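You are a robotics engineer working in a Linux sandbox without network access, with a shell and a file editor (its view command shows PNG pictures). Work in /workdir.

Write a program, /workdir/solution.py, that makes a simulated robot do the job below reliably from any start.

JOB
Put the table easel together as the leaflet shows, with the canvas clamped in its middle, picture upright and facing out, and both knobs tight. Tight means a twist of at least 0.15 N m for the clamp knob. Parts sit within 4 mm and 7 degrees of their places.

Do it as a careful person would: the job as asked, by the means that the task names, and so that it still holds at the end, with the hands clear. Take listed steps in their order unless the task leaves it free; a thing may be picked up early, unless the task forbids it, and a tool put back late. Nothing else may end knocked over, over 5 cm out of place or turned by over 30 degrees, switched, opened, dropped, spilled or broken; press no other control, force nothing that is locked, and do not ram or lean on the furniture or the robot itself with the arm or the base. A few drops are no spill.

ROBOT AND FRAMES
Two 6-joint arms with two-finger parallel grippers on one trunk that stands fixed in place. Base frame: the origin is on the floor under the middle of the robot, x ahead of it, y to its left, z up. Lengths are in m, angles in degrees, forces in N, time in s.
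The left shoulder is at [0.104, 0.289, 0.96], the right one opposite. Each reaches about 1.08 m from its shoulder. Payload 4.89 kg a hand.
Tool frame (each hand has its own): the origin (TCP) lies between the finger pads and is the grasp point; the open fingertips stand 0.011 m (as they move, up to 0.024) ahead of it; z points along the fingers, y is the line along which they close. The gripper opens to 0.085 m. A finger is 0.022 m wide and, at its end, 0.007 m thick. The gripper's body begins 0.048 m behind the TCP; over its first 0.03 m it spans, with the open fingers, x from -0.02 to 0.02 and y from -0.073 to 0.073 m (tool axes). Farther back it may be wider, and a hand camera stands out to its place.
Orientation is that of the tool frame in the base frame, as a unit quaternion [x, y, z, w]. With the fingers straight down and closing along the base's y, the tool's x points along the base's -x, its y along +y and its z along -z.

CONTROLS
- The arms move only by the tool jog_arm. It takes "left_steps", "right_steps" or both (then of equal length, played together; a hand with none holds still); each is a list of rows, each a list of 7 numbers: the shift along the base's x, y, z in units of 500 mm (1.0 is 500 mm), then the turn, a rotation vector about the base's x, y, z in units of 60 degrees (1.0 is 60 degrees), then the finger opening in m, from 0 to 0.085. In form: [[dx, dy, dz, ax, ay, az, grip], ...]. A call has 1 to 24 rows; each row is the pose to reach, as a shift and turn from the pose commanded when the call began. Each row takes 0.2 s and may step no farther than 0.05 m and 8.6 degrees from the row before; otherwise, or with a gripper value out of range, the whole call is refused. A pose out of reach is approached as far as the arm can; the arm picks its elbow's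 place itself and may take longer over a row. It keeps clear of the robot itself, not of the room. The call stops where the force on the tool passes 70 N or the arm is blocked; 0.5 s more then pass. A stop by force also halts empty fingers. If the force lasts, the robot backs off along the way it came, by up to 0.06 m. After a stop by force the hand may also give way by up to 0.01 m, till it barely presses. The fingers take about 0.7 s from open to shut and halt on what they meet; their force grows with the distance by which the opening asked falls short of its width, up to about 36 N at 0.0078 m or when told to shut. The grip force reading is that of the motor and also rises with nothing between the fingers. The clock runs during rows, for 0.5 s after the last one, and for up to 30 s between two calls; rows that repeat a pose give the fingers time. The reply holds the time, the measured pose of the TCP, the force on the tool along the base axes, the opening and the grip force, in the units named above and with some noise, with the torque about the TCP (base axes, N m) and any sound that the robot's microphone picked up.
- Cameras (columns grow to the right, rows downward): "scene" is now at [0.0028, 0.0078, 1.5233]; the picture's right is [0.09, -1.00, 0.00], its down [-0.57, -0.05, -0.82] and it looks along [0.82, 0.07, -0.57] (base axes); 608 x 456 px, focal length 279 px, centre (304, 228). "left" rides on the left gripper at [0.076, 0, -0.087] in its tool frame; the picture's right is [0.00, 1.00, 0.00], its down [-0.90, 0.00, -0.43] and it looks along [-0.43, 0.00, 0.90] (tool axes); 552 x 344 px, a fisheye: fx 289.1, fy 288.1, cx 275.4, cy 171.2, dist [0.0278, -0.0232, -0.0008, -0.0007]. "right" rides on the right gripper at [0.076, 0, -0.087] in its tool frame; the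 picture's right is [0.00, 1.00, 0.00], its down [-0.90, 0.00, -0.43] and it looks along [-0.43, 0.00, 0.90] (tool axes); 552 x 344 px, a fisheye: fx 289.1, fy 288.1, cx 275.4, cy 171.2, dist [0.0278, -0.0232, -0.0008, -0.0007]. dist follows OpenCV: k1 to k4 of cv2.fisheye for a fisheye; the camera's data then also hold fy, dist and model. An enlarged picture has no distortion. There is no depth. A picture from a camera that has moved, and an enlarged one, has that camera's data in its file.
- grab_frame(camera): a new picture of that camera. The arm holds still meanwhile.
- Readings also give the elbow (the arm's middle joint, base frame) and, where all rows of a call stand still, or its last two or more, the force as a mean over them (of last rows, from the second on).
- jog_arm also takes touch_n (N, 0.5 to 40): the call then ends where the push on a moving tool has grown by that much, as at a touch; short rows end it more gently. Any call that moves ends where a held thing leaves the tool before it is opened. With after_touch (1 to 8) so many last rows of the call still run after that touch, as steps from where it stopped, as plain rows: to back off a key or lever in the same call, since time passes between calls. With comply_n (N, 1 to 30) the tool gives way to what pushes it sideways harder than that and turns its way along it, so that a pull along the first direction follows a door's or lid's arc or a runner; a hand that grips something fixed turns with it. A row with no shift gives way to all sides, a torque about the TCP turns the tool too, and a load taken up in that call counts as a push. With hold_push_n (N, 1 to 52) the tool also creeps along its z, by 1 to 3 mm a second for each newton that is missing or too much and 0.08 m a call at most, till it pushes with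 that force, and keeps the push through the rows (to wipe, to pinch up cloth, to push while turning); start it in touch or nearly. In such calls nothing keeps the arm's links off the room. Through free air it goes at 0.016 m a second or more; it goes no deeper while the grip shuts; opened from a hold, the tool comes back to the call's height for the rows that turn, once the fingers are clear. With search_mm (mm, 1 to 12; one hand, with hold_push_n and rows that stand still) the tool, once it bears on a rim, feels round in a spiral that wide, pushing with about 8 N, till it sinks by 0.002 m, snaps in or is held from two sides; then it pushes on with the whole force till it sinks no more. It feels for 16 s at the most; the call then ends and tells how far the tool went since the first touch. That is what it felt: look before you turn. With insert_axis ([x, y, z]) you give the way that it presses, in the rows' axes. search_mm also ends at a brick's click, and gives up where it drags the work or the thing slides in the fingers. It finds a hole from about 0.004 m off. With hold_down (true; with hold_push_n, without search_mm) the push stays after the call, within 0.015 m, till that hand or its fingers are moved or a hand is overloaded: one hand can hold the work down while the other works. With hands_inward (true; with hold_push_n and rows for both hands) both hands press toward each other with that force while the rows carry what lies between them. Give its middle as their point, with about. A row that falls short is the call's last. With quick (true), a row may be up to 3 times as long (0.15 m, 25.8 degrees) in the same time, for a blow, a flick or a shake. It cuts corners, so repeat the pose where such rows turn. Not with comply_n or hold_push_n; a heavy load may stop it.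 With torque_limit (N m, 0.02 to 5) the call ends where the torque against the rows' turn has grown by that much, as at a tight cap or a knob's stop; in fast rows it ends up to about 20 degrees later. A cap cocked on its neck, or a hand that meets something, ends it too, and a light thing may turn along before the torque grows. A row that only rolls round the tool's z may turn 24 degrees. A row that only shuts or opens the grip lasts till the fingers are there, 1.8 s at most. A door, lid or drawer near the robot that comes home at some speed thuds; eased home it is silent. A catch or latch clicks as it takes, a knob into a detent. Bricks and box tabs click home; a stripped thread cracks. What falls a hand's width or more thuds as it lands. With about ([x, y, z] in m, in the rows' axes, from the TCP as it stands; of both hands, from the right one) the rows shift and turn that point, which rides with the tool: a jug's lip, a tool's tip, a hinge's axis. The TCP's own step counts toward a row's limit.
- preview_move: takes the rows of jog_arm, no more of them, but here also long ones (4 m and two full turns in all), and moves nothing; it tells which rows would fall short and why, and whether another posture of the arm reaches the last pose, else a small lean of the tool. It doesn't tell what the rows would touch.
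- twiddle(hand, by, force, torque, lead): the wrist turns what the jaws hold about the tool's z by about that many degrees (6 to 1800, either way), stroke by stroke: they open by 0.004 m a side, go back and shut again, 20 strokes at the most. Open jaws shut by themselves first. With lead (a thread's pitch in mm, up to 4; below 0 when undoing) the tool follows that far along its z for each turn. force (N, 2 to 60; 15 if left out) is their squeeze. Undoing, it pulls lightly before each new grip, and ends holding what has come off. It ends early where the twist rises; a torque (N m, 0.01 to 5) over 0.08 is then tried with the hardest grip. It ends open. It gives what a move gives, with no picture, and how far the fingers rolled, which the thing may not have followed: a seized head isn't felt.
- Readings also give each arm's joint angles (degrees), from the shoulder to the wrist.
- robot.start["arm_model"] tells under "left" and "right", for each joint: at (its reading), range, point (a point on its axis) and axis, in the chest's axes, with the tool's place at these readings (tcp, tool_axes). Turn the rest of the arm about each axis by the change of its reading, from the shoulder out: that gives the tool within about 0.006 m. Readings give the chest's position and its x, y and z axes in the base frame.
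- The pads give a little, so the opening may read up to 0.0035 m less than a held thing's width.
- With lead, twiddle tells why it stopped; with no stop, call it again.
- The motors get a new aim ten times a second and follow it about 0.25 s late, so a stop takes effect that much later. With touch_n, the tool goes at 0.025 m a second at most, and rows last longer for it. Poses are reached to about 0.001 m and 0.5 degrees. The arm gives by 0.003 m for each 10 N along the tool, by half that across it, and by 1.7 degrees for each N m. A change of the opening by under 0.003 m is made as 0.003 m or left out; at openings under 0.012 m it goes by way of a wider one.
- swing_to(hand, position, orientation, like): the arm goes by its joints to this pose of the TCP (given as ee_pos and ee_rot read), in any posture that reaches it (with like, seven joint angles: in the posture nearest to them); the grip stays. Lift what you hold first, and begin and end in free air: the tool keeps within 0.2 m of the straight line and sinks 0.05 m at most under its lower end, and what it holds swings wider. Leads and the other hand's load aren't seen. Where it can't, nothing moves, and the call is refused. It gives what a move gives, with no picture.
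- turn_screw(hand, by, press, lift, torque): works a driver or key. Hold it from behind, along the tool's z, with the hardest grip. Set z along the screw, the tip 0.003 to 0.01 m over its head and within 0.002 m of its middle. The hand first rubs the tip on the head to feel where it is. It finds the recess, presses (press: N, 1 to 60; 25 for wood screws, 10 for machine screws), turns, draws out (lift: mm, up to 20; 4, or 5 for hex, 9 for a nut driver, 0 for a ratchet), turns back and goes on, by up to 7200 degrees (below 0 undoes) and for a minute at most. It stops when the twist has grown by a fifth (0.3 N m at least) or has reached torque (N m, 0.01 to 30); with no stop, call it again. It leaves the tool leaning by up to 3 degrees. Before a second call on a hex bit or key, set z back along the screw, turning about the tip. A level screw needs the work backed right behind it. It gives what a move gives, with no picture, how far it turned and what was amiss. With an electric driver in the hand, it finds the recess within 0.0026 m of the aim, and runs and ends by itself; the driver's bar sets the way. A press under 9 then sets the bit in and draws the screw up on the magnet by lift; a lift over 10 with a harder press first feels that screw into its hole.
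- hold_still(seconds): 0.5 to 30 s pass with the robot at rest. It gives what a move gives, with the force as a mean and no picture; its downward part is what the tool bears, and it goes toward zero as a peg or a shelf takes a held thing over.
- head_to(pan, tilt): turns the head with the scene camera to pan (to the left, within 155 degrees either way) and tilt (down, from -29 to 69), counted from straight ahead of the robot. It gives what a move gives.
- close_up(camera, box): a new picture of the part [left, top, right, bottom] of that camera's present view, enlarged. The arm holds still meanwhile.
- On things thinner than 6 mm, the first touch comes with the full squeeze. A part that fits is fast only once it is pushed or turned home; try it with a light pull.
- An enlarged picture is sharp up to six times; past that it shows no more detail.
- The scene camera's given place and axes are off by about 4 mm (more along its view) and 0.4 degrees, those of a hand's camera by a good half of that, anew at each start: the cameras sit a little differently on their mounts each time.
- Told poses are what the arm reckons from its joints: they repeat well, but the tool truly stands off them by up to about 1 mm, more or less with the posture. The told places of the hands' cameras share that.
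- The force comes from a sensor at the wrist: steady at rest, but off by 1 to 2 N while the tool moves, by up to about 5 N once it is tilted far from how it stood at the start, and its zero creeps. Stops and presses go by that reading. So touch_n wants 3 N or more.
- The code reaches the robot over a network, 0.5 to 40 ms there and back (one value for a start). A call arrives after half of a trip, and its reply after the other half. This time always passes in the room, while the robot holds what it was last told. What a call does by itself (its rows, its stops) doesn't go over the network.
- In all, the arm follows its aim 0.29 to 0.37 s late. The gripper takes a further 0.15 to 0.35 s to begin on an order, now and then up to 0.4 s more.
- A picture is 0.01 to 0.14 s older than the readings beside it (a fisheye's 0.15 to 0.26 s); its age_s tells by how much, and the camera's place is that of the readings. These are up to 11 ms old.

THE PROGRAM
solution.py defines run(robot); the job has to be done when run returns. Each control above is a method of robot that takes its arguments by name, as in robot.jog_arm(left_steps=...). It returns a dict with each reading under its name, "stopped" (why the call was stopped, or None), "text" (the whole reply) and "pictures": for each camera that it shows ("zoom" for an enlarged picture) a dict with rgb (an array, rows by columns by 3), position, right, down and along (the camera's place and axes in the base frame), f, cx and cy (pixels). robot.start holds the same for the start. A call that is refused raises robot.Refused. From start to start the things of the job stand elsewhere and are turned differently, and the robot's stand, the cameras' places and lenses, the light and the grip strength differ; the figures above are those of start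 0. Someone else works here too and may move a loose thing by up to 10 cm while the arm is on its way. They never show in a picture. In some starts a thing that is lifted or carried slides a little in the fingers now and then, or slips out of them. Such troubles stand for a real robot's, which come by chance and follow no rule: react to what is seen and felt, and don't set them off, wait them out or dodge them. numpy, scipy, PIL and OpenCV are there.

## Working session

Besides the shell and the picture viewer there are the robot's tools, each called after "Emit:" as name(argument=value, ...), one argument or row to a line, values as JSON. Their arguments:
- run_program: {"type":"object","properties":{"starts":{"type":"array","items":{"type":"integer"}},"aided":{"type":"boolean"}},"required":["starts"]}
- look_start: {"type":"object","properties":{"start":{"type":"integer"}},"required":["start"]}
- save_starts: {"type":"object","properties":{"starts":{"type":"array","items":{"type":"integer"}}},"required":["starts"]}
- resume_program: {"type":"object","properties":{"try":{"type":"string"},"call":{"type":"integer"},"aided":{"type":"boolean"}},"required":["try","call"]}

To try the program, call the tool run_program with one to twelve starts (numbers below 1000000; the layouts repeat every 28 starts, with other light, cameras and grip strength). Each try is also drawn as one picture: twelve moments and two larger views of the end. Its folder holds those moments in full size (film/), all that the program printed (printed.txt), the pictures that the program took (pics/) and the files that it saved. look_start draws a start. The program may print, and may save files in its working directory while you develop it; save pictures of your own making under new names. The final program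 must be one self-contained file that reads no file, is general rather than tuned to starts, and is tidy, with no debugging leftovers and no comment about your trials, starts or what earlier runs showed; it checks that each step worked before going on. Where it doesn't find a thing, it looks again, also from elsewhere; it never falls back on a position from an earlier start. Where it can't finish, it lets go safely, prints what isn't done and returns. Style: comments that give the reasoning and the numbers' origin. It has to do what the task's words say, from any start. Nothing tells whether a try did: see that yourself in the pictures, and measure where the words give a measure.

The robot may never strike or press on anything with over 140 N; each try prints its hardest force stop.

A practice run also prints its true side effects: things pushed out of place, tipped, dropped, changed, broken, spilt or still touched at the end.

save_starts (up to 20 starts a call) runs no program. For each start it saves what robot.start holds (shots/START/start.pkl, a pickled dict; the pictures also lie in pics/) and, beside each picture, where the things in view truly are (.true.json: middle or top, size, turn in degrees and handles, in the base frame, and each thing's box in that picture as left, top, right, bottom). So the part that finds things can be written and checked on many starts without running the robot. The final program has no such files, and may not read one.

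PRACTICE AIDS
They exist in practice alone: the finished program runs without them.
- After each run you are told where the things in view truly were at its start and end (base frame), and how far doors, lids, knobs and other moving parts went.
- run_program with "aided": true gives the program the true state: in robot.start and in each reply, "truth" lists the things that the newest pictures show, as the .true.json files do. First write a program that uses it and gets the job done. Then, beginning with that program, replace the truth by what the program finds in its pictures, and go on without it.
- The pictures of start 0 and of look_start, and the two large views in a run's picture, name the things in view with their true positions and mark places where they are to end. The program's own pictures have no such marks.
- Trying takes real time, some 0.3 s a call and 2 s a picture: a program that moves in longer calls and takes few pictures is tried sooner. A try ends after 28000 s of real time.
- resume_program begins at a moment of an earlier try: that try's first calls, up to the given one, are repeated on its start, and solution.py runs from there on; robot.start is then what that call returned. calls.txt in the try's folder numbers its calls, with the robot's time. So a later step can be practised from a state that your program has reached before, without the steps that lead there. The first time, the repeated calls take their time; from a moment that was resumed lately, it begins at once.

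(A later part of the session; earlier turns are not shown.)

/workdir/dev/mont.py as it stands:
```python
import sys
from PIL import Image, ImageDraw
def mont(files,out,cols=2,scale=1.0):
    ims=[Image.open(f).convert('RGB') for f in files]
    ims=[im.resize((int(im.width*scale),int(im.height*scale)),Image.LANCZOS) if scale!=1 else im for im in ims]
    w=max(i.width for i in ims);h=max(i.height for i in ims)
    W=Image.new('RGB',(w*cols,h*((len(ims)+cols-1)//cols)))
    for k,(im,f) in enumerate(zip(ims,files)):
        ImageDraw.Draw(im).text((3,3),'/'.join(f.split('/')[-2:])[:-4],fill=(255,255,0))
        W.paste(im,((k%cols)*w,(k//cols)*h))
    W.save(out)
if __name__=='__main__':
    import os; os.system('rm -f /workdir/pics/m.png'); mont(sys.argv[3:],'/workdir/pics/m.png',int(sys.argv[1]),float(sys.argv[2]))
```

```bash
cd /workdir/dev; cat dbg.py t3.py t4.py t1.py mock.py m1.py q5.py pr.sh build.py; python3 layouts.py; ls /workdir /workdir/runs
```

```text
# ---- development only ----
import time as _time, pickle as _pickle
from PIL import Image as _Image
np.set_printoptions(suppress=True, precision=2, linewidth=200)
_n=[0]; _rig=[None]; SAVE=True
def log(*a):
    r=_rig[0]
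    print(f"[{r.reading['time'] if r else 0:.0f}s c{getattr(r,'calls',0)}]",*a,flush=True)
def rel(T,B=None):
    B=_rig[0].board.place if B is None else B
    D=inv(B)@T; return f"{(D[:3,3]*1000).round(2)} r{Rotation.from_matrix(D[:3,:3]).as_rotvec(degrees=True).round(2)}"
def overlay(view,things,world):
    im=np.ascontiguousarray((255*(view.rgb/255)**0.8).astype(np.uint8))
    for t in things:
        p,_=t.kind.shape.edges(apply(inv(t.place),view.place[:3,3])); p=apply(t.place,p)[::2]
        for u in view.project(p[view.shows(p,world)])[0]: im[int(round(u[1])),int(round(u[0]))]=(0,255,0) if not t.hand else (0,255,255)
    return im
_fit=fit
def fit(views,things,world,doubts):
    _fit(views,things,world,doubts)
    if SAVE:
        for v in views:
            if not hasattr(v,'tag'): v.tag='x'
            _Image.fromarray(overlay(v,things,world)).save(f'v{v.tag}.jpg',quality=92)
_snap=Rig.snap
def snap(self,camera,points):
    v=_snap(self,camera,points); _n[0]+=1; v.tag=f'{_n[0]:03d}_{camera}_c{self.calls}'; return v
Rig.snap=snap
class _Robot:
    def __init__(s,robot,rig): s._r=robot; s._rig=rig; s.start=robot.start; s.Refused=robot.Refused
    def __getattr__(s,name):
        f=getattr(s._r,name)
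        def g(**kw):
            t=_time.time(); r=f(**kw); s._rig.calls+=1; s._rig.spent[name]=s._rig.spent.get(name,0)+_time.time()-t
            if 'truth' in r:
                s._rig.truth=r['truth']
            if r.get('stopped'): log('STOP',name,r['stopped'][:160])
            for k in r:
                if 'sound' in k or 'hear' in k: log('SOUND',k,r[k])
            return r
        return g
_init=Rig.__init__
def init(self,robot):
    self.calls=0; self.spent={}; self.truth=robot.start.get('truth',[]); _rig[0]=self; _init(self,_Robot(robot,self))
Rig.__init__=init
def save_state(rig,name='state.pkl'):
    st=dict(board=rig.board.place,correction=rig.correction,mount=rig.mount,head=rig.head,opening=rig.opening,aim=rig.aim,calls=rig.calls,
        lenses={c:{k:(v if k!='rgb' else np.zeros(v.shape,np.uint8)) for k,v in l.items()} for c,l in rig.lenses.items()},
        things=[(t.kind.name,t.place,t.hand,None if not t.hand else (t.grasp.tool,t.kind.pinches.index(t.grasp.pinch)),t.fitted) for t in rig.things])
    _pickle.dump(st,open(name,'wb')); log('saved',name)
def load_state(robot,path):
    st=_pickle.load(open(path,'rb')); robot.start['pictures']=st['lenses']; rig=Rig(robot)
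    for k in('correction','mount','head','opening','aim','calls'): setattr(rig,k,st[k])
    rig.board.place=st['board']; K={k.name:k for k in(BASE,UPRIGHT,PEG,LEDGE,CANVAS,CLAMP,RAIL,KNOB,CUP)}
    for n,p,h,g,f in st['things']:
        t=Thing(K[n],p); t.hand=h; t.fitted=f
        if h: t.grasp=Grasp(t.kind.pinches[g[1]],g[0])
        rig.things.append(t)
    return rig
def record(rig,name,views,extra=None):
    if not SAVE: return
    st=dict(reading={k:v for k,v in rig.reading.items() if k not in('pictures','truth')},board=rig.board.place,extra=extra,
        things=[(t.kind.name,t.place,t.hand,None if not t.hand else (t.grasp.tool,t.kind.pinches.index(t.grasp.pinch)),t.fitted) for t in rig.things],
        views=[dict({k:v for k,v in vars(w).items() if k not in('rgb','tones')},png=cv2.imencode('.png',w.rgb.astype(np.uint8))[1]) for w in views])
    _pickle.dump(st,open(f'r{views[0].tag[:3]}_{name}.pkl','wb'))
def replay(path):
    import glob,os
    st=_pickle.load(open(path,'rb')); pics=sorted(glob.glob(os.path.dirname(path)+'/pics/*_zoom.png'))
    rig=Rig.__new__(Rig); _rig[0]=rig; rig.reading=st['reading']; rig.board=Thing(BOARD,st['board']); rig.things=[]
    K={k.name:k for k in(BASE,UPRIGHT,PEG,LEDGE,CANVAS,CLAMP,RAIL,KNOB,CUP)}
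    for n,p,h,g,f in st['things']:
        t=Thing(K[n],p); t.hand=h; t.fitted=f
        if h: t.grasp=Grasp(t.kind.pinches[g[1]],g[0])
        rig.things.append(t)
    views=[]
    for d in st['views']:
        P=d['place']; v=View(d['camera'],dict(rgb=cv2.imdecode(d['png'],1),position=P[:3,3],right=P[:3,0],down=P[:3,1],along=P[:3,2],f=d['focal'],cx=d['centre'][0]+.5,cy=d['centre'][1]+.5),np.eye(4),d['robot_balls']); v.tag=d['tag']; views.append(v)
    return rig,views,st['extra']
_fit2=fit
def fit(views,things,world,doubts):
    if SAVE and hasattr(views[0],'tag') and not hasattr(views[0],'recorded'):
        views[0].recorded=True; record(_rig[0],things[0].kind.name.replace(' ','_'),views,[_rig[0].things.index(t) for t in things if t in _rig[0].things])
    _fit2(views,things,world,doubts)
def loose_from_truth(rig, truth):
    out={}
    for t in truth:
        k={'canvas clamp':CLAMP,'clamp knob':KNOB,'rinsing cup':CUP}.get(t['name'])
        if k: out.setdefault(k,[]).append(t)
    return out
def wrap(name,after):
    f=globals()[name]
    def g(*a,**k):
        t=_time.process_time(); r=f(*a,**k); after(r,_time.process_time()-t,*a); return r
    globals()[name]=g
_cur=[None]
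def where(seat):
    p=seat.part; h=p.hand; rig=_rig[0]
    return f"{rel(p.place,seat.place())} F{rig.force(h)@seat.place()[:3,:3] if h else ''} T{np.array(rig.reading[h+'_ft_torque'])@seat.place()[:3,:3] if h else ''}"
wrap('usable',lambda r,t,rig,seat:(_cur.__setitem__(0,seat),log('== usable',seat.part.kind.name,{h:[float(round(g.cost,2)) for g in r[h][::len(seat.part.kind.twins)]][:8] for h in r},f'{t:.1f}s')))
wrap('choose_pick',lambda r,t,rig,part,w:log('pick',r and (r[2],round(r[0].pinch.width,3),rel(r[0].tool,np.eye(4)),r[1],'skew',round(gap(r[0].tool,r[0].entry)[1])),f'{t:.1f}s'))
wrap('take',lambda r,t,rig,hand,part,g:log('take',r,hand,rig.reading[hand+'_grip_width'],rig.reading[hand+'_grasp_force'],rel(part.grasp.tool,g.tool) if r else ''))
wrap('see_held',lambda r,t,rig,part,views,*a:log('see_held',round(r,2),[tuple(np.round(support([v],part,rig.seen()),2).tolist()) for v in views],'grasp',rel(part.grasp.tool,np.eye(4))))
wrap('see_lying',lambda r,t,rig,hand,part,*a:log('see_lying',r,rel(part.place)))
wrap('look_at_joint',lambda r,t,rig,seat:log('  joint',where(seat),[rel(m.place,rig.things[0].place@BLOCK) for m in seat.mates if m.kind is UPRIGHT]))
wrap('carry',lambda r,t,*a:log('  carry',where(_cur[0])))
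wrap('slide',lambda r,t,*a:log('  slide',where(_cur[0])))
wrap('feel_in',lambda r,t,*a:log('  feel',where(_cur[0]),[l for l in _rig[0].reading['text'].split('\n') if not l.startswith(('left_','right_','chest','head','time'))]))
wrap('hand_over',lambda r,t,rig,part,g,place:log('handed to',part.hand,rel(place)))
_play=Rig.play
def play(self,hand,poses,**o):
    r=_play(self,hand,poses,**o)
    for l in self.reading['text'].split('\n'):
        if any(w in l for w in('leant','sound','heard','click','thud','crack','touch')) and 'first touch' not in l: log('NOTE',l)
    return r
Rig.play=play
def from_truth(name,centre,yaw,tilt):
    k={'canvas clamp':CLAMP,'clamp knob':KNOB,'rinsing cup':CUP}[name]
    return Thing(k,pose(centre)@turn(Z,yaw+90)@turn(Y,tilt)@pose(-k.middle))
def run(robot):
    t=_time.time(); rig=load_state(robot,'/workdir/runs/006_start18/state.pkl')
    for p in rig.things[3:5]: p.place=p.place@shift(z=2)
    rig.things+=[from_truth(*x) for x in [('canvas clamp',[0.85,-0.125,0.75],-138,9),('clamp knob',[0.96,-0.046,0.75],-110,0),('clamp knob',[0.823,-0.232,0.75],-15,0),('rinsing cup',[0.769,-0.291,0.763],63,0)]]
    for i,seat in enumerate(seats(rig)):
        if seat.part.kind is KNOB: break
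        put_in(rig,seat); save_state(rig,f'state{i}.pkl')
    fetch(rig, seat.part, usable(rig, seat))
    line_up(rig, seat); save_state(rig,f'over{i}.pkl')
    carry(rig,seat.part,seat.at(17),2)
    for k in range(8):
        if slide(rig,seat,2,0.5,4): break
    look_at_joint(rig,seat)
    log(rig.spent,_time.time()-t,_time.process_time())
def run(robot):
    t=_time.time(); rig=Rig(robot)
    for hand in SIDE:
        rig.glide(hand, frame((0.47, SIDE[hand] * 0.5, 1.08), -Z, Y), 42)
    find_board(rig); log('board',rel(rig.board.place,np.eye(4)))
    views=calibrate(rig); log('board',rel(rig.board.place,np.eye(4)))
    for c in rig.correction: log(c,rel(rig.correction[c],np.eye(4)))
    for v in views: log(v.tag,int(v.focal),np.round([support([v],t,rig.seen())[0] for t in rig.seen()],2))
    save_state(rig); log(rig.spent,_time.time()-t,_time.process_time())
"""kinematic stand-in for the robot: plans only"""
import sys,pickle,json,time,numpy as np,traceback,importlib.util
def load(path='/workdir/solution.py'):
    spec=importlib.util.spec_from_file_location('solution',path); S=importlib.util.module_from_spec(spec); sys.modules['solution']=S; spec.loader.exec_module(S); return S
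from scipy.spatial.transform import Rotation
class Mock:
    class Refused(Exception): pass
    def __init__(s,S,start):
        s.S=S; s.start=pickle.load(open(f'/workdir/shots/{start}/start.pkl','rb')); s.r={k:v for k,v in s.start.items() if k not in('pictures',)}
        s.T={h:S.pose(s.r[h+'_ee_pos'],Rotation.from_quat(s.r[h+'_ee_rot']).as_matrix()) for h in S.SIDE}; s.w={h:0.0 for h in S.SIDE}; s.rig=None; s.worst=(1,None); s.r['text']=''
    def jog_arm(s,left_steps=None,right_steps=None,**o):
        S=s.S; r=dict(s.r); r['stopped']=None
        for h,rows in(('left',left_steps),('right',right_steps)):
            if rows is None: continue
            assert 1<=len(rows)<=24
            T0=s.T[h]; P=T0
            for row in rows:
                T=S.pose(T0[:3,3]+np.array(row[:3])*0.5,Rotation.from_rotvec(np.array(row[3:6])*60,degrees=True).as_matrix()@T0[:3,:3])
                d,a=S.gap(P,T)
                if d>0.05 or a>8.6: raise s.Refused(f'row {d} {a}')
                q=S.solve_arm(h,T)
                if np.isnan(q).any(): S.log('MOCK out of range',h,S.rel(T))
                else:
                    r[h+'_joint angles']=np.insert(q,2,0).tolist()
                    if s.rig and s.rig.board.place is not None:
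                        links=S.arm_at(h,q)[1]; c=min(s.rig.solids().clearance(links),S.ball_clearance(np.vstack([links,S.placed_balls(T,S.hand_balls(s.rig.width(h)))]),s.rig.body(S.OTHER[h],load=False)))
                        if c<0: S.log('MOCK clash',h,round(c*1000,1))
                P=T; r['time']+=max(0.2,d/0.025 if 'touch_n' in o else 0)
            s.T[h]=T; r[h+'_ee_pos']=T[:3,3].tolist(); r[h+'_ee_rot']=Rotation.from_matrix(T[:3,:3]).as_quat().tolist()
            r[h+'_grip_width']=rows[-1][6] if rows[-1][6]>0 else s.w[h]
        r['time']+=0.5; s.r=r; return r
    def hold_still(s,seconds): return s.r
    def head_to(s,**k): return s.r
def setup(S,start):
    m=Mock(S,start); rig=S.Rig(m); m.rig=rig
    tr=json.load(open(f'/workdir/shots/{start}/pics/000_scene.true.json'))
    return m,rig,tr
def stub(S,m):
    class V: place=np.eye(4)
    def snap(self,camera,points):
        v=S.View.__new__(S.View); v.place=np.eye(4); return v
    S.Rig.snap=snap; S.fit=lambda *a:None; S.support=lambda *a:(1.0,100)
    if not hasattr(S,'_take0'): S._take0=S.take
    def take(rig,hand,part,grasp):
        m.w[hand]=grasp.pinch.width; return S._take0(rig,hand,part,grasp)
    S.take=take
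    if not hasattr(S,'_slide0'): S._slide0=S.slide
    S.slide=lambda rig,seat,mm,*a: S._slide0(rig,seat,min(mm,seat.height()),*a)
from mock import *
S=load(); L=json.load(open('layouts.json')); S.SAVE=False
quiet='-v' not in sys.argv
first=int(([a[2:] for a in sys.argv if a.startswith('-f')]+[0])[0])
for start in [int(a) for a in sys.argv[1:] if a[0]!='-']:
    m,rig,_=setup(S,start); stub(S,m); t=time.process_time()
    lg=S.log
    if quiet: S.log=lambda *a: lg(*a) if 'MOCK' in str(a[0]) else None
    for hand in S.SIDE: rig.glide(hand, S.frame((0.47, S.SIDE[hand] * 0.5, 1.08), -S.Z, S.Y), 42)
    B=S.pose((*L[str(start)]['board'],.742)); rig.board.place=B; rig.things=[S.Thing(k,B@at) for k,at in S.PRESENTED]
    loose=[S.from_truth(*x) for x in L[str(start)]['loose']]
    for k,n,spots in((S.CLAMP,1,[S.shift(-30,-230,7)]),(S.KNOB,2,[S.shift(-120,-150),S.shift(140,-170)]),(S.CUP,1,[S.shift(-120,-380)])):
        have=[t for t in loose if t.kind is k]; rig.things+=(have+[S.Thing(k,B@s) for s in spots])[:n]
    try:
        for i,seat in enumerate(S.seats(rig)):
            if i<first: seat.part.place=seat.place(); seat.part.fitted=True; continue
            t1=time.process_time(); S.put_in(rig,seat)
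            if time.process_time()-t1>20: lg('slow',seat.part.kind.name,time.process_time()-t1)
        lg('OK',start,f'cpu {time.process_time()-t:.0f}')
    except Exception as e:
        lg('FAIL',start,seat.part.kind.name,repr(e)); 
        if not quiet or not isinstance(e,S.Setback): traceback.print_exc()
    S.log=lg
import sys; sys.path.insert(0,'/workdir')
import solution as S
from solution import *
from PIL import Image
S.SAVE=False
rig,views,idx=replay(sys.argv[1]); part,*mates=[rig.things[i] for i in idx]
P0=part.place.copy()
doubts = [Doubt(views[:1], 1, 0.1), Doubt(views[1:2], 0.5, 0.1), Doubt(views[2:], 0.5, 0.05)]
doubts += [play_in_socket(mate) for mate in mates if mate.kind is UPRIGHT]
see_held(rig,part,views,mates,doubts); print(rel(part.place,P0)); print([d.step for d in doubts])
P1=part.place
for dz in np.arange(-1,4.1,.5):
    part.place=P1@shift(z=dz); print(dz,[np.round(support([v],part,rig.seen()),2) for v in views[:2]])
part.place=P0
for d in doubts[:3]: pass
ims=[]
for v in views[:2]:
    im=overlay(v,[part,*mates],rig.seen()); c=v.project(part.middle())[0].astype(int)
    ims.append(cv2.resize(im[c[1]-120:c[1]+120,c[0]-120:c[0]+120],None,fx=3,fy=3,interpolation=cv2.INTER_CUBIC))
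Image.fromarray(np.hstack(ims)).save('/workdir/pics/m.png')
#!/bin/bash
# print the newest run's log
d=/workdir/runs/$(ls /workdir/runs | tail -${2:-1} | head -1); echo $d
sed 's/np.float64//g; s/  */ /g; s/\[ /[/g' $d/printed.txt | cut -c1-${1:-260}
import sys,glob
parts=sorted(glob.glob('/workdir/dev/s[0-9]*_*.py'))+['/workdir/dev/'+f for f in sys.argv[1:]]
open('/workdir/solution.py','w').write(''.join(open(p).read() for p in parts))
0 [0.785, 0.201] [('cl', -31, -335, 11, -106.0, 0), ('cu', -48, -193, 21, -155.0, 0), ('kn', -148, -304, 8, 14.0, 0)]
1 [0.835, 0.151] [('cl', -23, -224, 8, -106.0, 9), ('kn', -153, -154, 8, -21.0, 0), ('kn', -122, -381, 8, -108.0, 0)]
2 [0.785, 0.201] [('cl', -16, -284, 8, -90.0, 9), ('cu', 50, -256, 21, -163.0, 0), ('kn', -90, -150, 8, 75.0, 0)]
3 [0.835, 0.151] [('cl', -80, -341, 8, -178.0, 9), ('cu', -139, -234, 21, -81.0, 0), ('kn', -53, -280, 8, 76.0, 0)]
4 [0.835, 0.201] [('cl', 8, -219, 11, -85.0, 0), ('cu', -130, -389, 21, -34.0, 0), ('kn', 35, -363, 8, 62.0, 0), ('kn', -29, -407, 8, -167.0, 0)]
5 [0.785, 0.151] [('cu', -16, -385, 21, 58.0, 0), ('kn', 14, -203, 8, -15.0, 0), ('kn', -154, -219, 8, 165.0, 0)]
6 [0.835, 0.101] [('cl', 170, -234, 3, -93.0, 26), ('cu', -46, -157, 21, 94.0, 0), ('kn', -60, -226, 8, 30.0, 0), ('kn', -151, -244, 8, -19.0, 0)]
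7 [0.885, 0.151] [('cl', 58, -329, 8, -86.0, 9), ('cu', -115, -250, 21, 38.0, 0), ('kn', -37, -309, 8, 81.0, 0), ('kn', -155, -175, 8, 42.0, 0)]
8 [0.835, 0.101] [('cl', 5, -342, 11, 81.0, 9), ('cu', -70, -302, 21, -134.0, 0), ('kn', -50, -200, 8, 132.0, 0), ('kn', -172, -172, -1, -2.0, 42)]
9 [0.785, 0.101] [('cl', 23, -242, 11, 104.0, 0), ('cu', -1, -374, 21, 111.0, 0), ('kn', -66, -158, 8, 7.0, 0), ('kn', -63, -392, 8, 156.0, 0)]
10 [0.835, 0.101] [('cl', -41, -358, 8, -38.0, 9), ('cu', -59, -248, 21, 6.0, 0), ('kn', -64, -166, 8, -35.0, 0), ('kn', -133, -255, 8, 87.0, 0)]
11 [0.785, 0.101] [('cu', -128, -395, 21, -20.0, 0), ('kn', 18, -154, 8, -36.0, 0), ('kn', -118, -281, 8, -74.0, 0)]
12 [0.885, 0.151] [('cl', -89, -254, 8, -176.0, 9), ('cu', -98, -378, 21, -116.0, 0), ('kn', 12, -338, 8, -5.0, 0), ('kn', 64, -271, 8, -138.0, 0)]
13 [0.885, 0.201] [('cl', -36, -348, 8, -95.0, 9), ('cu', -155, -346, 21, -161.0, 0), ('kn', -16, -204, 8, 103.0, 0)]
14 [0.785, 0.151] [('cl', 45, -271, 11, 91.0, 0), ('cu', 208, -176, 8, -84.0, 90), ('kn', -51, -396, 8, 27.0, 0), ('kn', -103, -406, 8, -45.0, 0)]
15 [0.785, 0.151] [('cl', -38, -304, 8, 94.0, 9), ('cu', -124, -379, 21, 127.0, 0), ('kn', -122, -312, 8, 142.0, 0), ('kn', 173, -231, 1, 50.0, 90)]
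16 [0.835, 0.201] [('cl', -60, -229, 8, -94.0, 9), ('cu', -142, -295, 21, 16.0, 0), ('kn', 116, -150, 8, 34.0, 0), ('kn', -12, -389, 8, -102.0, 0)]
17 [0.785, 0.101] [('cl', 55, -320, 8, 88.0, 9), ('cu', -57, -337, 21, 19.0, 0), ('kn', -122, -321, 8, -96.0, 0)]
18 [0.885, 0.101] [('cl', -35, -226, 8, -138.0, 9), ('cu', -116, -392, 21, 63.0, 0), ('kn', 75, -147, 8, -110.0, 0), ('kn', -62, -333, 8, -15.0, 0)]
19 [0.835, 0.101] [('cl', 15, -186, 11, -129.0, 0), ('cu', -123, -395, 21, 69.0, 0), ('kn', -114, -284, 8, -78.0, 0)]
20 [0.835, 0.101] [('cl', 1, -270, 11, -90.0, 0), ('cu', -111, -178, 21, 25.0, 0), ('kn', -83, -252, 8, -123.0, 0), ('kn', -174, -369, 1, 88.0, 90)]
21 [0.785, 0.101] [('cl', 1, -270, 11, -90.0, 0), ('cu', -138, -335, 21, 10.0, 0), ('kn', -21, -153, 8, 73.0, 0)]
22 [0.835, 0.151] [('cl', 0, -178, 8, 42.0, 9), ('cu', -107, -386, 21, -45.0, 0), ('kn', 8, -388, 8, -34.0, 0), ('kn', -106, -258, 8, -65.0, 0)]
23 [0.785, 0.101] [('cl', -26, -233, 11, -64.0, 0), ('cu', 64, -188, 21, -178.0, 0), ('kn', -124, -334, 8, 39.0, 0), ('kn', -151, -184, 8, -13.0, 0)]
24 [0.785, 0.101] [('cl', -2, -218, 11, 161.0, 0), ('cu', 59, -370, 21, 116.0, 0), ('kn', 182, -199, -4, 133.0, 0), ('kn', -171, -285, -2, 8.0, 23)]
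25 [0.785, 0.101] [('cl', 25, -163, 8, -179.0, 9), ('cu', 180, -263, 14, -35.0, 22), ('kn', -85, -331, 8, -12.0, 0), ('kn', -63, -234, 8, -107.0, 0)]
26 [0.835, 0.201] [('cl', 191, -248, 3, -98.0, 17), ('cu', -64, -306, 21, -132.0, 0), ('kn', -154, -325, 8, -171.0, 0), ('kn', -134, -399, 8, -24.0, 0)]
27 [0.835, 0.101] [('cl', -63, -166, 8, -165.0, 9), ('kn', -74, -369, 8, -85.0, 0), ('kn', 58, -199, 8, -37.0, 0)]
/workdir:
dev
pics
runs
shots
solution.py
start0

/workdir/runs:
001_start0
004_start0
005_start0
006_start18
007_start18
008_start18
009_start18
010_start18
011_start18
012_start18
```

View /workdir/start0/pics/000_scene.png

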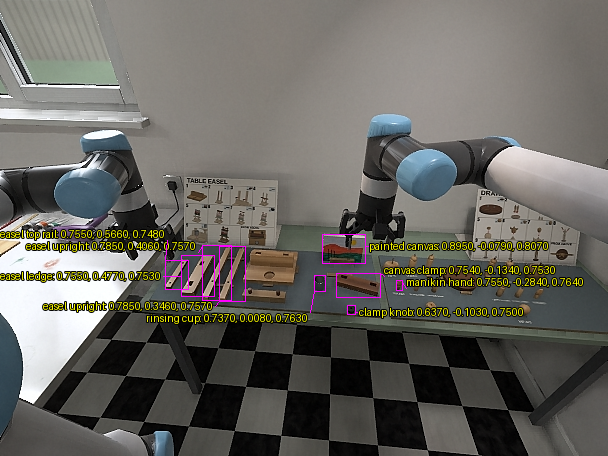

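```bash
cd /workdir/dev; ls /workdir/runs/012_start18 | head -80; ./pr.sh 200 | tail -60; ls /workdir/pics
```

```text
calls.txt
film
film.png
pics
printed.txt
r001_upright.pkl
r002_upright.pkl
r005_upright.pkl
r006_upright.pkl
r009_peg.pkl
r010_peg.pkl
r013_peg.pkl
r014_peg.pkl
r017_ledge.pkl
r018_ledge.pkl
solution.py
state0.pkl
state1.pkl
state2.pkl
state3.pkl
v001_left_c28.jpg
v002_right_c39.jpg
v003_left_c40.jpg
v004_scene_c41.jpg
v005_left_c56.jpg
v006_right_c67.jpg
v007_left_c68.jpg
v008_scene_c69.jpg
v009_left_c81.jpg
v010_right_c91.jpg
v011_left_c92.jpg
v012_scene_c93.jpg
v013_left_c105.jpg
v014_right_c115.jpg
v015_left_c116.jpg
v016_scene_c117.jpg
v017_left_c131.jpg
v018_right_c144.jpg
v019_left_c145.jpg
[161s c74] STOP jog_arm stopped in row 6 (left hand): the force on the tool changed by as much as was asked; the commanded pose now lies on the row's line, as far along as the tool got
[163s c74] slide [-0.77 0.29 0.74] r[-0.46 -0.99 0.33] F[-0.04 -0.7 0.81] T[0.11 -0.28 -0.15]
[166s c76] saved state1.pkl
[166s c76] == usable peg {'left': [0.3, 0.5, 0.7, 1.31, 1.37], 'right': [0.3, 0.5, 0.7, 1.04, 1.07, 1.09]} 0.1s
[166s c76] pick ('left', 0.014, '[2.52 4.36 30.78] r[83.33 -144.33 10.97]', array([0., 0., 1.]), 'skew', 0) 0.1s
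[178s c81] see_lying True [-119.66 -50.89 27.32] r[-0.08 -0.32 -0.26]
[184s c84] take True left 0.014 40.2 [-0.35 0. 0.03] r[-0. -0. -0.]
[196s c89] carry [0.38 -0.66 29.78] r[-0.08 -0.13 -0. ] F[-0.61 0.6 1.72] T[-0.19 -0.16 -0.01]
[201s c93] see_held 0.7 [(0.58, 81.0), (0.87, 60.0), (0.0, 0.0)] grasp [4.56 0.14 32.54] r[-0.1 -164.39 0.69]
[201s c93] joint [1.55 0.34 28.22] r[-0.2 -1.14 -0. ] F[-0.75 0.42 1.89] T[-0.15 -0.18 -0.03] ['[-0.18 -55.12 -40.26] r[-0.01 0.4 0.59]']
[203s c94] carry [-0.07 0.14 30.17] r[0.44 0.04 -0.37] F[-0.19 0.42 1.59] T[-0.16 -0.1 -0.03]
[204s c95] carry [-0.06 -0.71 24.87] r[-0.19 -0.06 0.15] F[-0.67 0.62 2.01] T[-0.18 -0.19 -0. ]
[204s c96] STOP jog_arm stopped in row 13 (left hand): the force on the tool changed by as much as was asked; the commanded pose now lies on the row's line, as far along as the tool go
[207s c96] slide [0.75 -0.17 18.71] r[-0.19 -0.06 0.15] F[0.24 0.32 1.46] T[-0.17 -0.16 -0.01]
[210s c97] slide [0.63 -0.36 4.55] r[-0.27 -0.12 0.07] F[0.64 0.22 2.05] T[-0.16 -0.26 -0.01]
[210s c98] STOP jog_arm stopped in row 11 (left hand): the force on the tool changed by as much as was asked; the commanded pose now lies on the row's line, as far along as the tool go
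[213s c98] slide [0.7 0.22 -1.63] r[-0.19 -0.06 0.15] F[-0.62 0.03 2.83] T[-0.15 -0.15 -0.01]
[216s c100] saved state2.pkl
[216s c100] == usable peg {'left': [0.3, 0.5, 0.7], 'right': [0.7, 0.76, 1.06, 1.24, 1.26, 1.43]} 0.1s
[216s c100] pick ('left', 0.014, '[2.52 4.36 30.78] r[83.33 -144.33 10.97]', array([0., 0., 1.]), 'skew', 0) 0.0s
[228s c105] see_lying True [-119.8 49. 27.41] r[0.01 -0.2 -0.07]
[234s c108] take True left 0.014 40.3 [-0.45 0. -0.08] r[0. -0.01 -0. ]
[246s c113] carry [-0.2 0.27 29.84] r[-0.41 -0.19 -0.15] F[-0.59 0.2 2.23] T[-0.14 -0.16 -0.02]
[252s c117] see_held 0.8 [(0.74, 75.0), (0.86, 58.0), (0.0, 0.0)] grasp [5.05 0.32 30.6 ] r[-0.2 -163.93 1.33]
[252s c117] joint [0.32 0.84 30.76] r[-0.39 -1.83 -0.16] F[-0.66 0.33 1.91] T[-0.15 -0.15 -0.02] ['[-0.13 55.04 -39.71] r[-0.04 0.57 0.91]']
[254s c118] carry [0.11 0.03 30.5 ] r[0.34 0.24 -0.15] F[-0.78 -0.07 1.99] T[-0.13 -0.19 -0.02]
[256s c119] carry [-0.62 -0.09 24.59] r[-0.21 -0.17 0.13] F[-0.54 0.33 1.83] T[-0.14 -0.16 -0. ]
[259s c120] slide [0.14 -0.13 16.41] r[-0.05 -0.07 0.12] F[-0.38 0.13 2.06] T[-0.12 -0.14 -0. ]
[262s c121] slide [0.14 0.38 4.07] r[-0.05 -0.17 0.12] F[-0.68 0.23 2.01] T[-0.13 -0.19 -0.01]
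[262s c122] STOP jog_arm stopped in row 9 (left hand): the force on the tool changed by as much as was asked; the commanded pose now lies on the row's line, as far along as the tool got
[264s c122] slide [-0.15 0.02 0.67] r[-0.05 -0.17 0.12] F[-0.55 0.45 2.94] T[-0.13 -0.16 -0.02]
[268s c124] saved state3.pkl
[268s c124] == usable ledge {'left': [0.33, 0.33], 'right': [1.46, 1.46]} 0.0s
[268s c124] pick ('left', (0.049), '[-8.2 -46.5 25.25] r[-127.28 -127.28 -0. ]', array([0., 0., 1.]), 'skew', 0) 5.4s
[287s c131] see_lying True [-30.21 283.95 0.93] r[-0.06 0.65 90. ]
[294s c134] take True left 0.0491 39.6 [0.27 0. -0.41] r[-0. 0.14 0. ]
[314s c145] see_held 0.86 [(0.96, 309.0), (0.8, 489.0)] grasp [-7.33 -46.5 25.3 ] r[-126.23 -125.45 2.3 ]
[322s c148] take True right 0.0231 40.1 [-0.3 0. -0.54] r[0. 0.05 0. ]
[325s c150] handed to right [-110.44 -179.26 78.01] r[-39.9 43.68 107.92]
[349s c159] carry [0.58 -0.46 225.57] r[0.31 -0.1 0.02] F[-1.53 2.59 -2.21] T[-0.05 0.1 -0.65]
Traceback (most recent call last):
 File "solution.py", line 1668, in run
 put_in(rig,seat); save_state(rig,f'state{i}.pkl')
 ~~~~~~^^^^^^^^^^
 File "solution.py", line 1472, in put_in
 line_up(rig, seat)
 ~~~~~~~^^^^^^^^^^^
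 File "solution.py", line 1427, in line_up
 rig.watch(OTHER[hand], spots, seat.sight, avoid=rig.body(hand, home))
 ~~~~~~~~~^^^^^^^^^^^^^^^^^^^^^^^^^^^^^^^^^^^^^^^^^^^^^^^^^^^^^^^^^^^^
 File "solution.py", line 930, in watch
 self.travel(hand, tools[min(choices)[1]])
 ~~~~~~~~~~~^^^^^^^^^^^^^^^^^^^^^^^^^^^^^^
 File "solution.py", line 818, in travel
 raise Setback(f"the {hand} arm fell short")
<run_path>.Setback: the left arm fell short
leafall.png
m.png
scenes0.png
scenes1.png
```

View /workdir/pics/leafall.png

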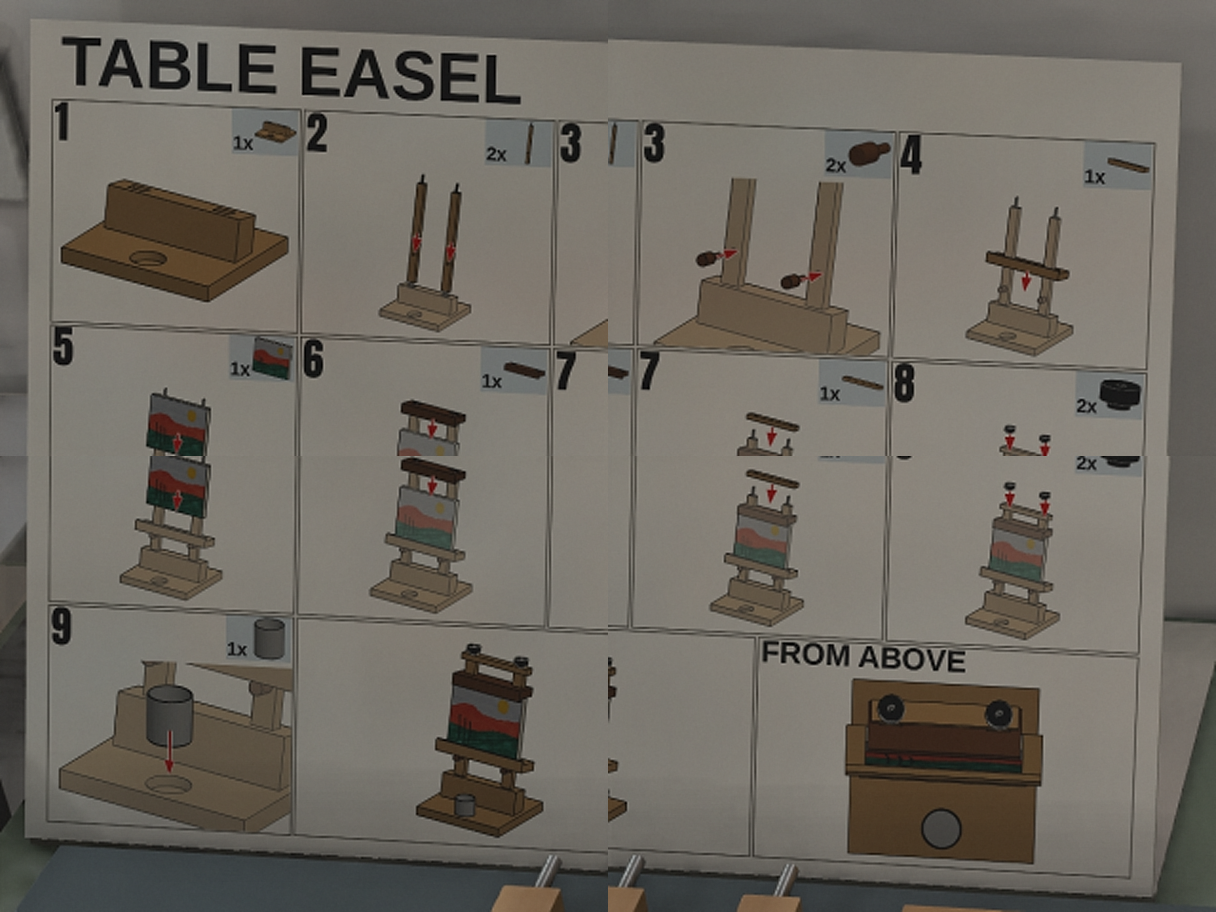

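```bash
cd /workdir/runs/012_start18; tail -12 calls.txt | cut -c1-400; cat /workdir/shots/18/pics/000_scene.true.json | head -c 3000
```

```text
152 336.2 s jog_arm
153 337.1 s jog_arm
154 342.5 s jog_arm
155 344.0 s jog_arm
156 345.0 s jog_arm
157 346.0 s jog_arm
158 347.7 s jog_arm
159 349.3 s jog_arm
160 355.3 s jog_arm
161 361.4 s jog_arm
162 363.1 s jog_arm
163 364.6 s jog_arm
{"time_s": 0.0, "things": [{"name": "easel upright", "centre": [0.885, 0.306, 0.757], "size": [0.022, 0.014, 0.3], "yaw": -90.0, "tilt": 90, "foot_top_z": [0.75, 0.764], "box": [239, 203, 258, 247]}, {"name": "ledge peg", "centre": [0.765, 0.151, 0.768], "size": [0.014, 0.014, 0.04], "yaw": -90.0, "tilt": 0, "foot_top_z": [0.748, 0.788]}, {"name": "easel upright", "centre": [0.885, 0.246, 0.757], "size": [0.022, 0.014, 0.3], "yaw": -90.0, "tilt": 90, "foot_top_z": [0.75, 0.764], "box": [254, 203, 270, 248]}, {"name": "ledge peg", "centre": [0.765, 0.051, 0.768], "size": [0.014, 0.014, 0.04], "yaw": -90.0, "tilt": 0, "foot_top_z": [0.748, 0.788]}, {"name": "easel ledge", "centre": [0.855, 0.377, 0.753], "size": [0.2, 0.049, 0.023], "yaw": 0.0, "tilt": 0, "foot_top_z": [0.742, 0.765], "box": [221, 212, 241, 245]}, {"name": "painted canvas", "centre": [0.995, -0.179, 0.807], "size": [0.16, 0.016, 0.13], "yaw": -90.0, "tilt": 0, "foot_top_z": [0.742, 0.872], "box": [339, 190, 378, 216]}, {"name": "canvas clamp", "centre": [0.85, -0.125, 0.75], "size": [0.156, 0.049, 0.023], "yaw": -138.0, "tilt": 9, "foot_top_z": [0.735, 0.766], "box": [330, 221, 364, 247]}, {"name": "easel top rail", "centre": [0.855, 0.466, 0.748], "size": [0.15, 0.022, 0.012], "yaw": 0.0, "tilt": 0, "foot_top_z": [0.742, 0.754], "box": [206, 215, 222, 239]}, {"name": "rinsing cup", "centre": [0.769, -0.291, 0.763], "size": [0.04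, 0.04, 0.042], "yaw": 63.0, "tilt": 0, "foot_top_z": [0.742, 0.784], "box": [382, 239, 395, 253]}, {"name": "clamp knob", "centre": [0.96, -0.046, 0.75], "size": [0.028, 0.028, 0.016], "yaw": -110.0, "tilt": 0, "foot_top_z": [0.742, 0.758]}, {"name": "clamp knob", "centre": [0.823, -0.232, 0.75], "size": [0.028, 0.028, 0.016], "yaw": -15.0, "tilt": 0, "foot_top_z": [0.742, 0.758], "box": [368, 235, 375, 241]}, {"name": "manikin hand", "centre": [0.855, -0.384, 0.764], "size": [0.021, 0.014, 0.044], "yaw": -90.0, "tilt": 0, "foot_top_z": [0.742, 0.786], "box": [404, 229, 410, 237]}, {"name": "manikin waist", "centre": [0.773, -0.479, 0.751], "size": [0.032, 0.032, 0.018], "yaw": -90.0, "tilt": 0, "foot_top_z": [0.742, 0.76], "box": [430, 246, 439, 254]}, {"name": "manikin forearm", "centre": [0.855, -0.449, 0.77], "size": [0.017, 0.017, 0.056], "yaw": -90.0, "tilt": 0, "foot_top_z": [0.742, 0.798], "box": [419, 227, 425, 238]}]}
```

```bash
cd /workdir/runs/012_start18; ls film; python3 /workdir/dev/mont.py 2 1 $(ls film/*.png | tail -2)
```

```text
00_49s.png
01_61s.png
02_80s.png
03_92s.png
04_117s.png
05_135s.png
06_183s.png
07_203s.png
08_242s.png
09_278s.png
10_330s.png
11_365s.png
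```

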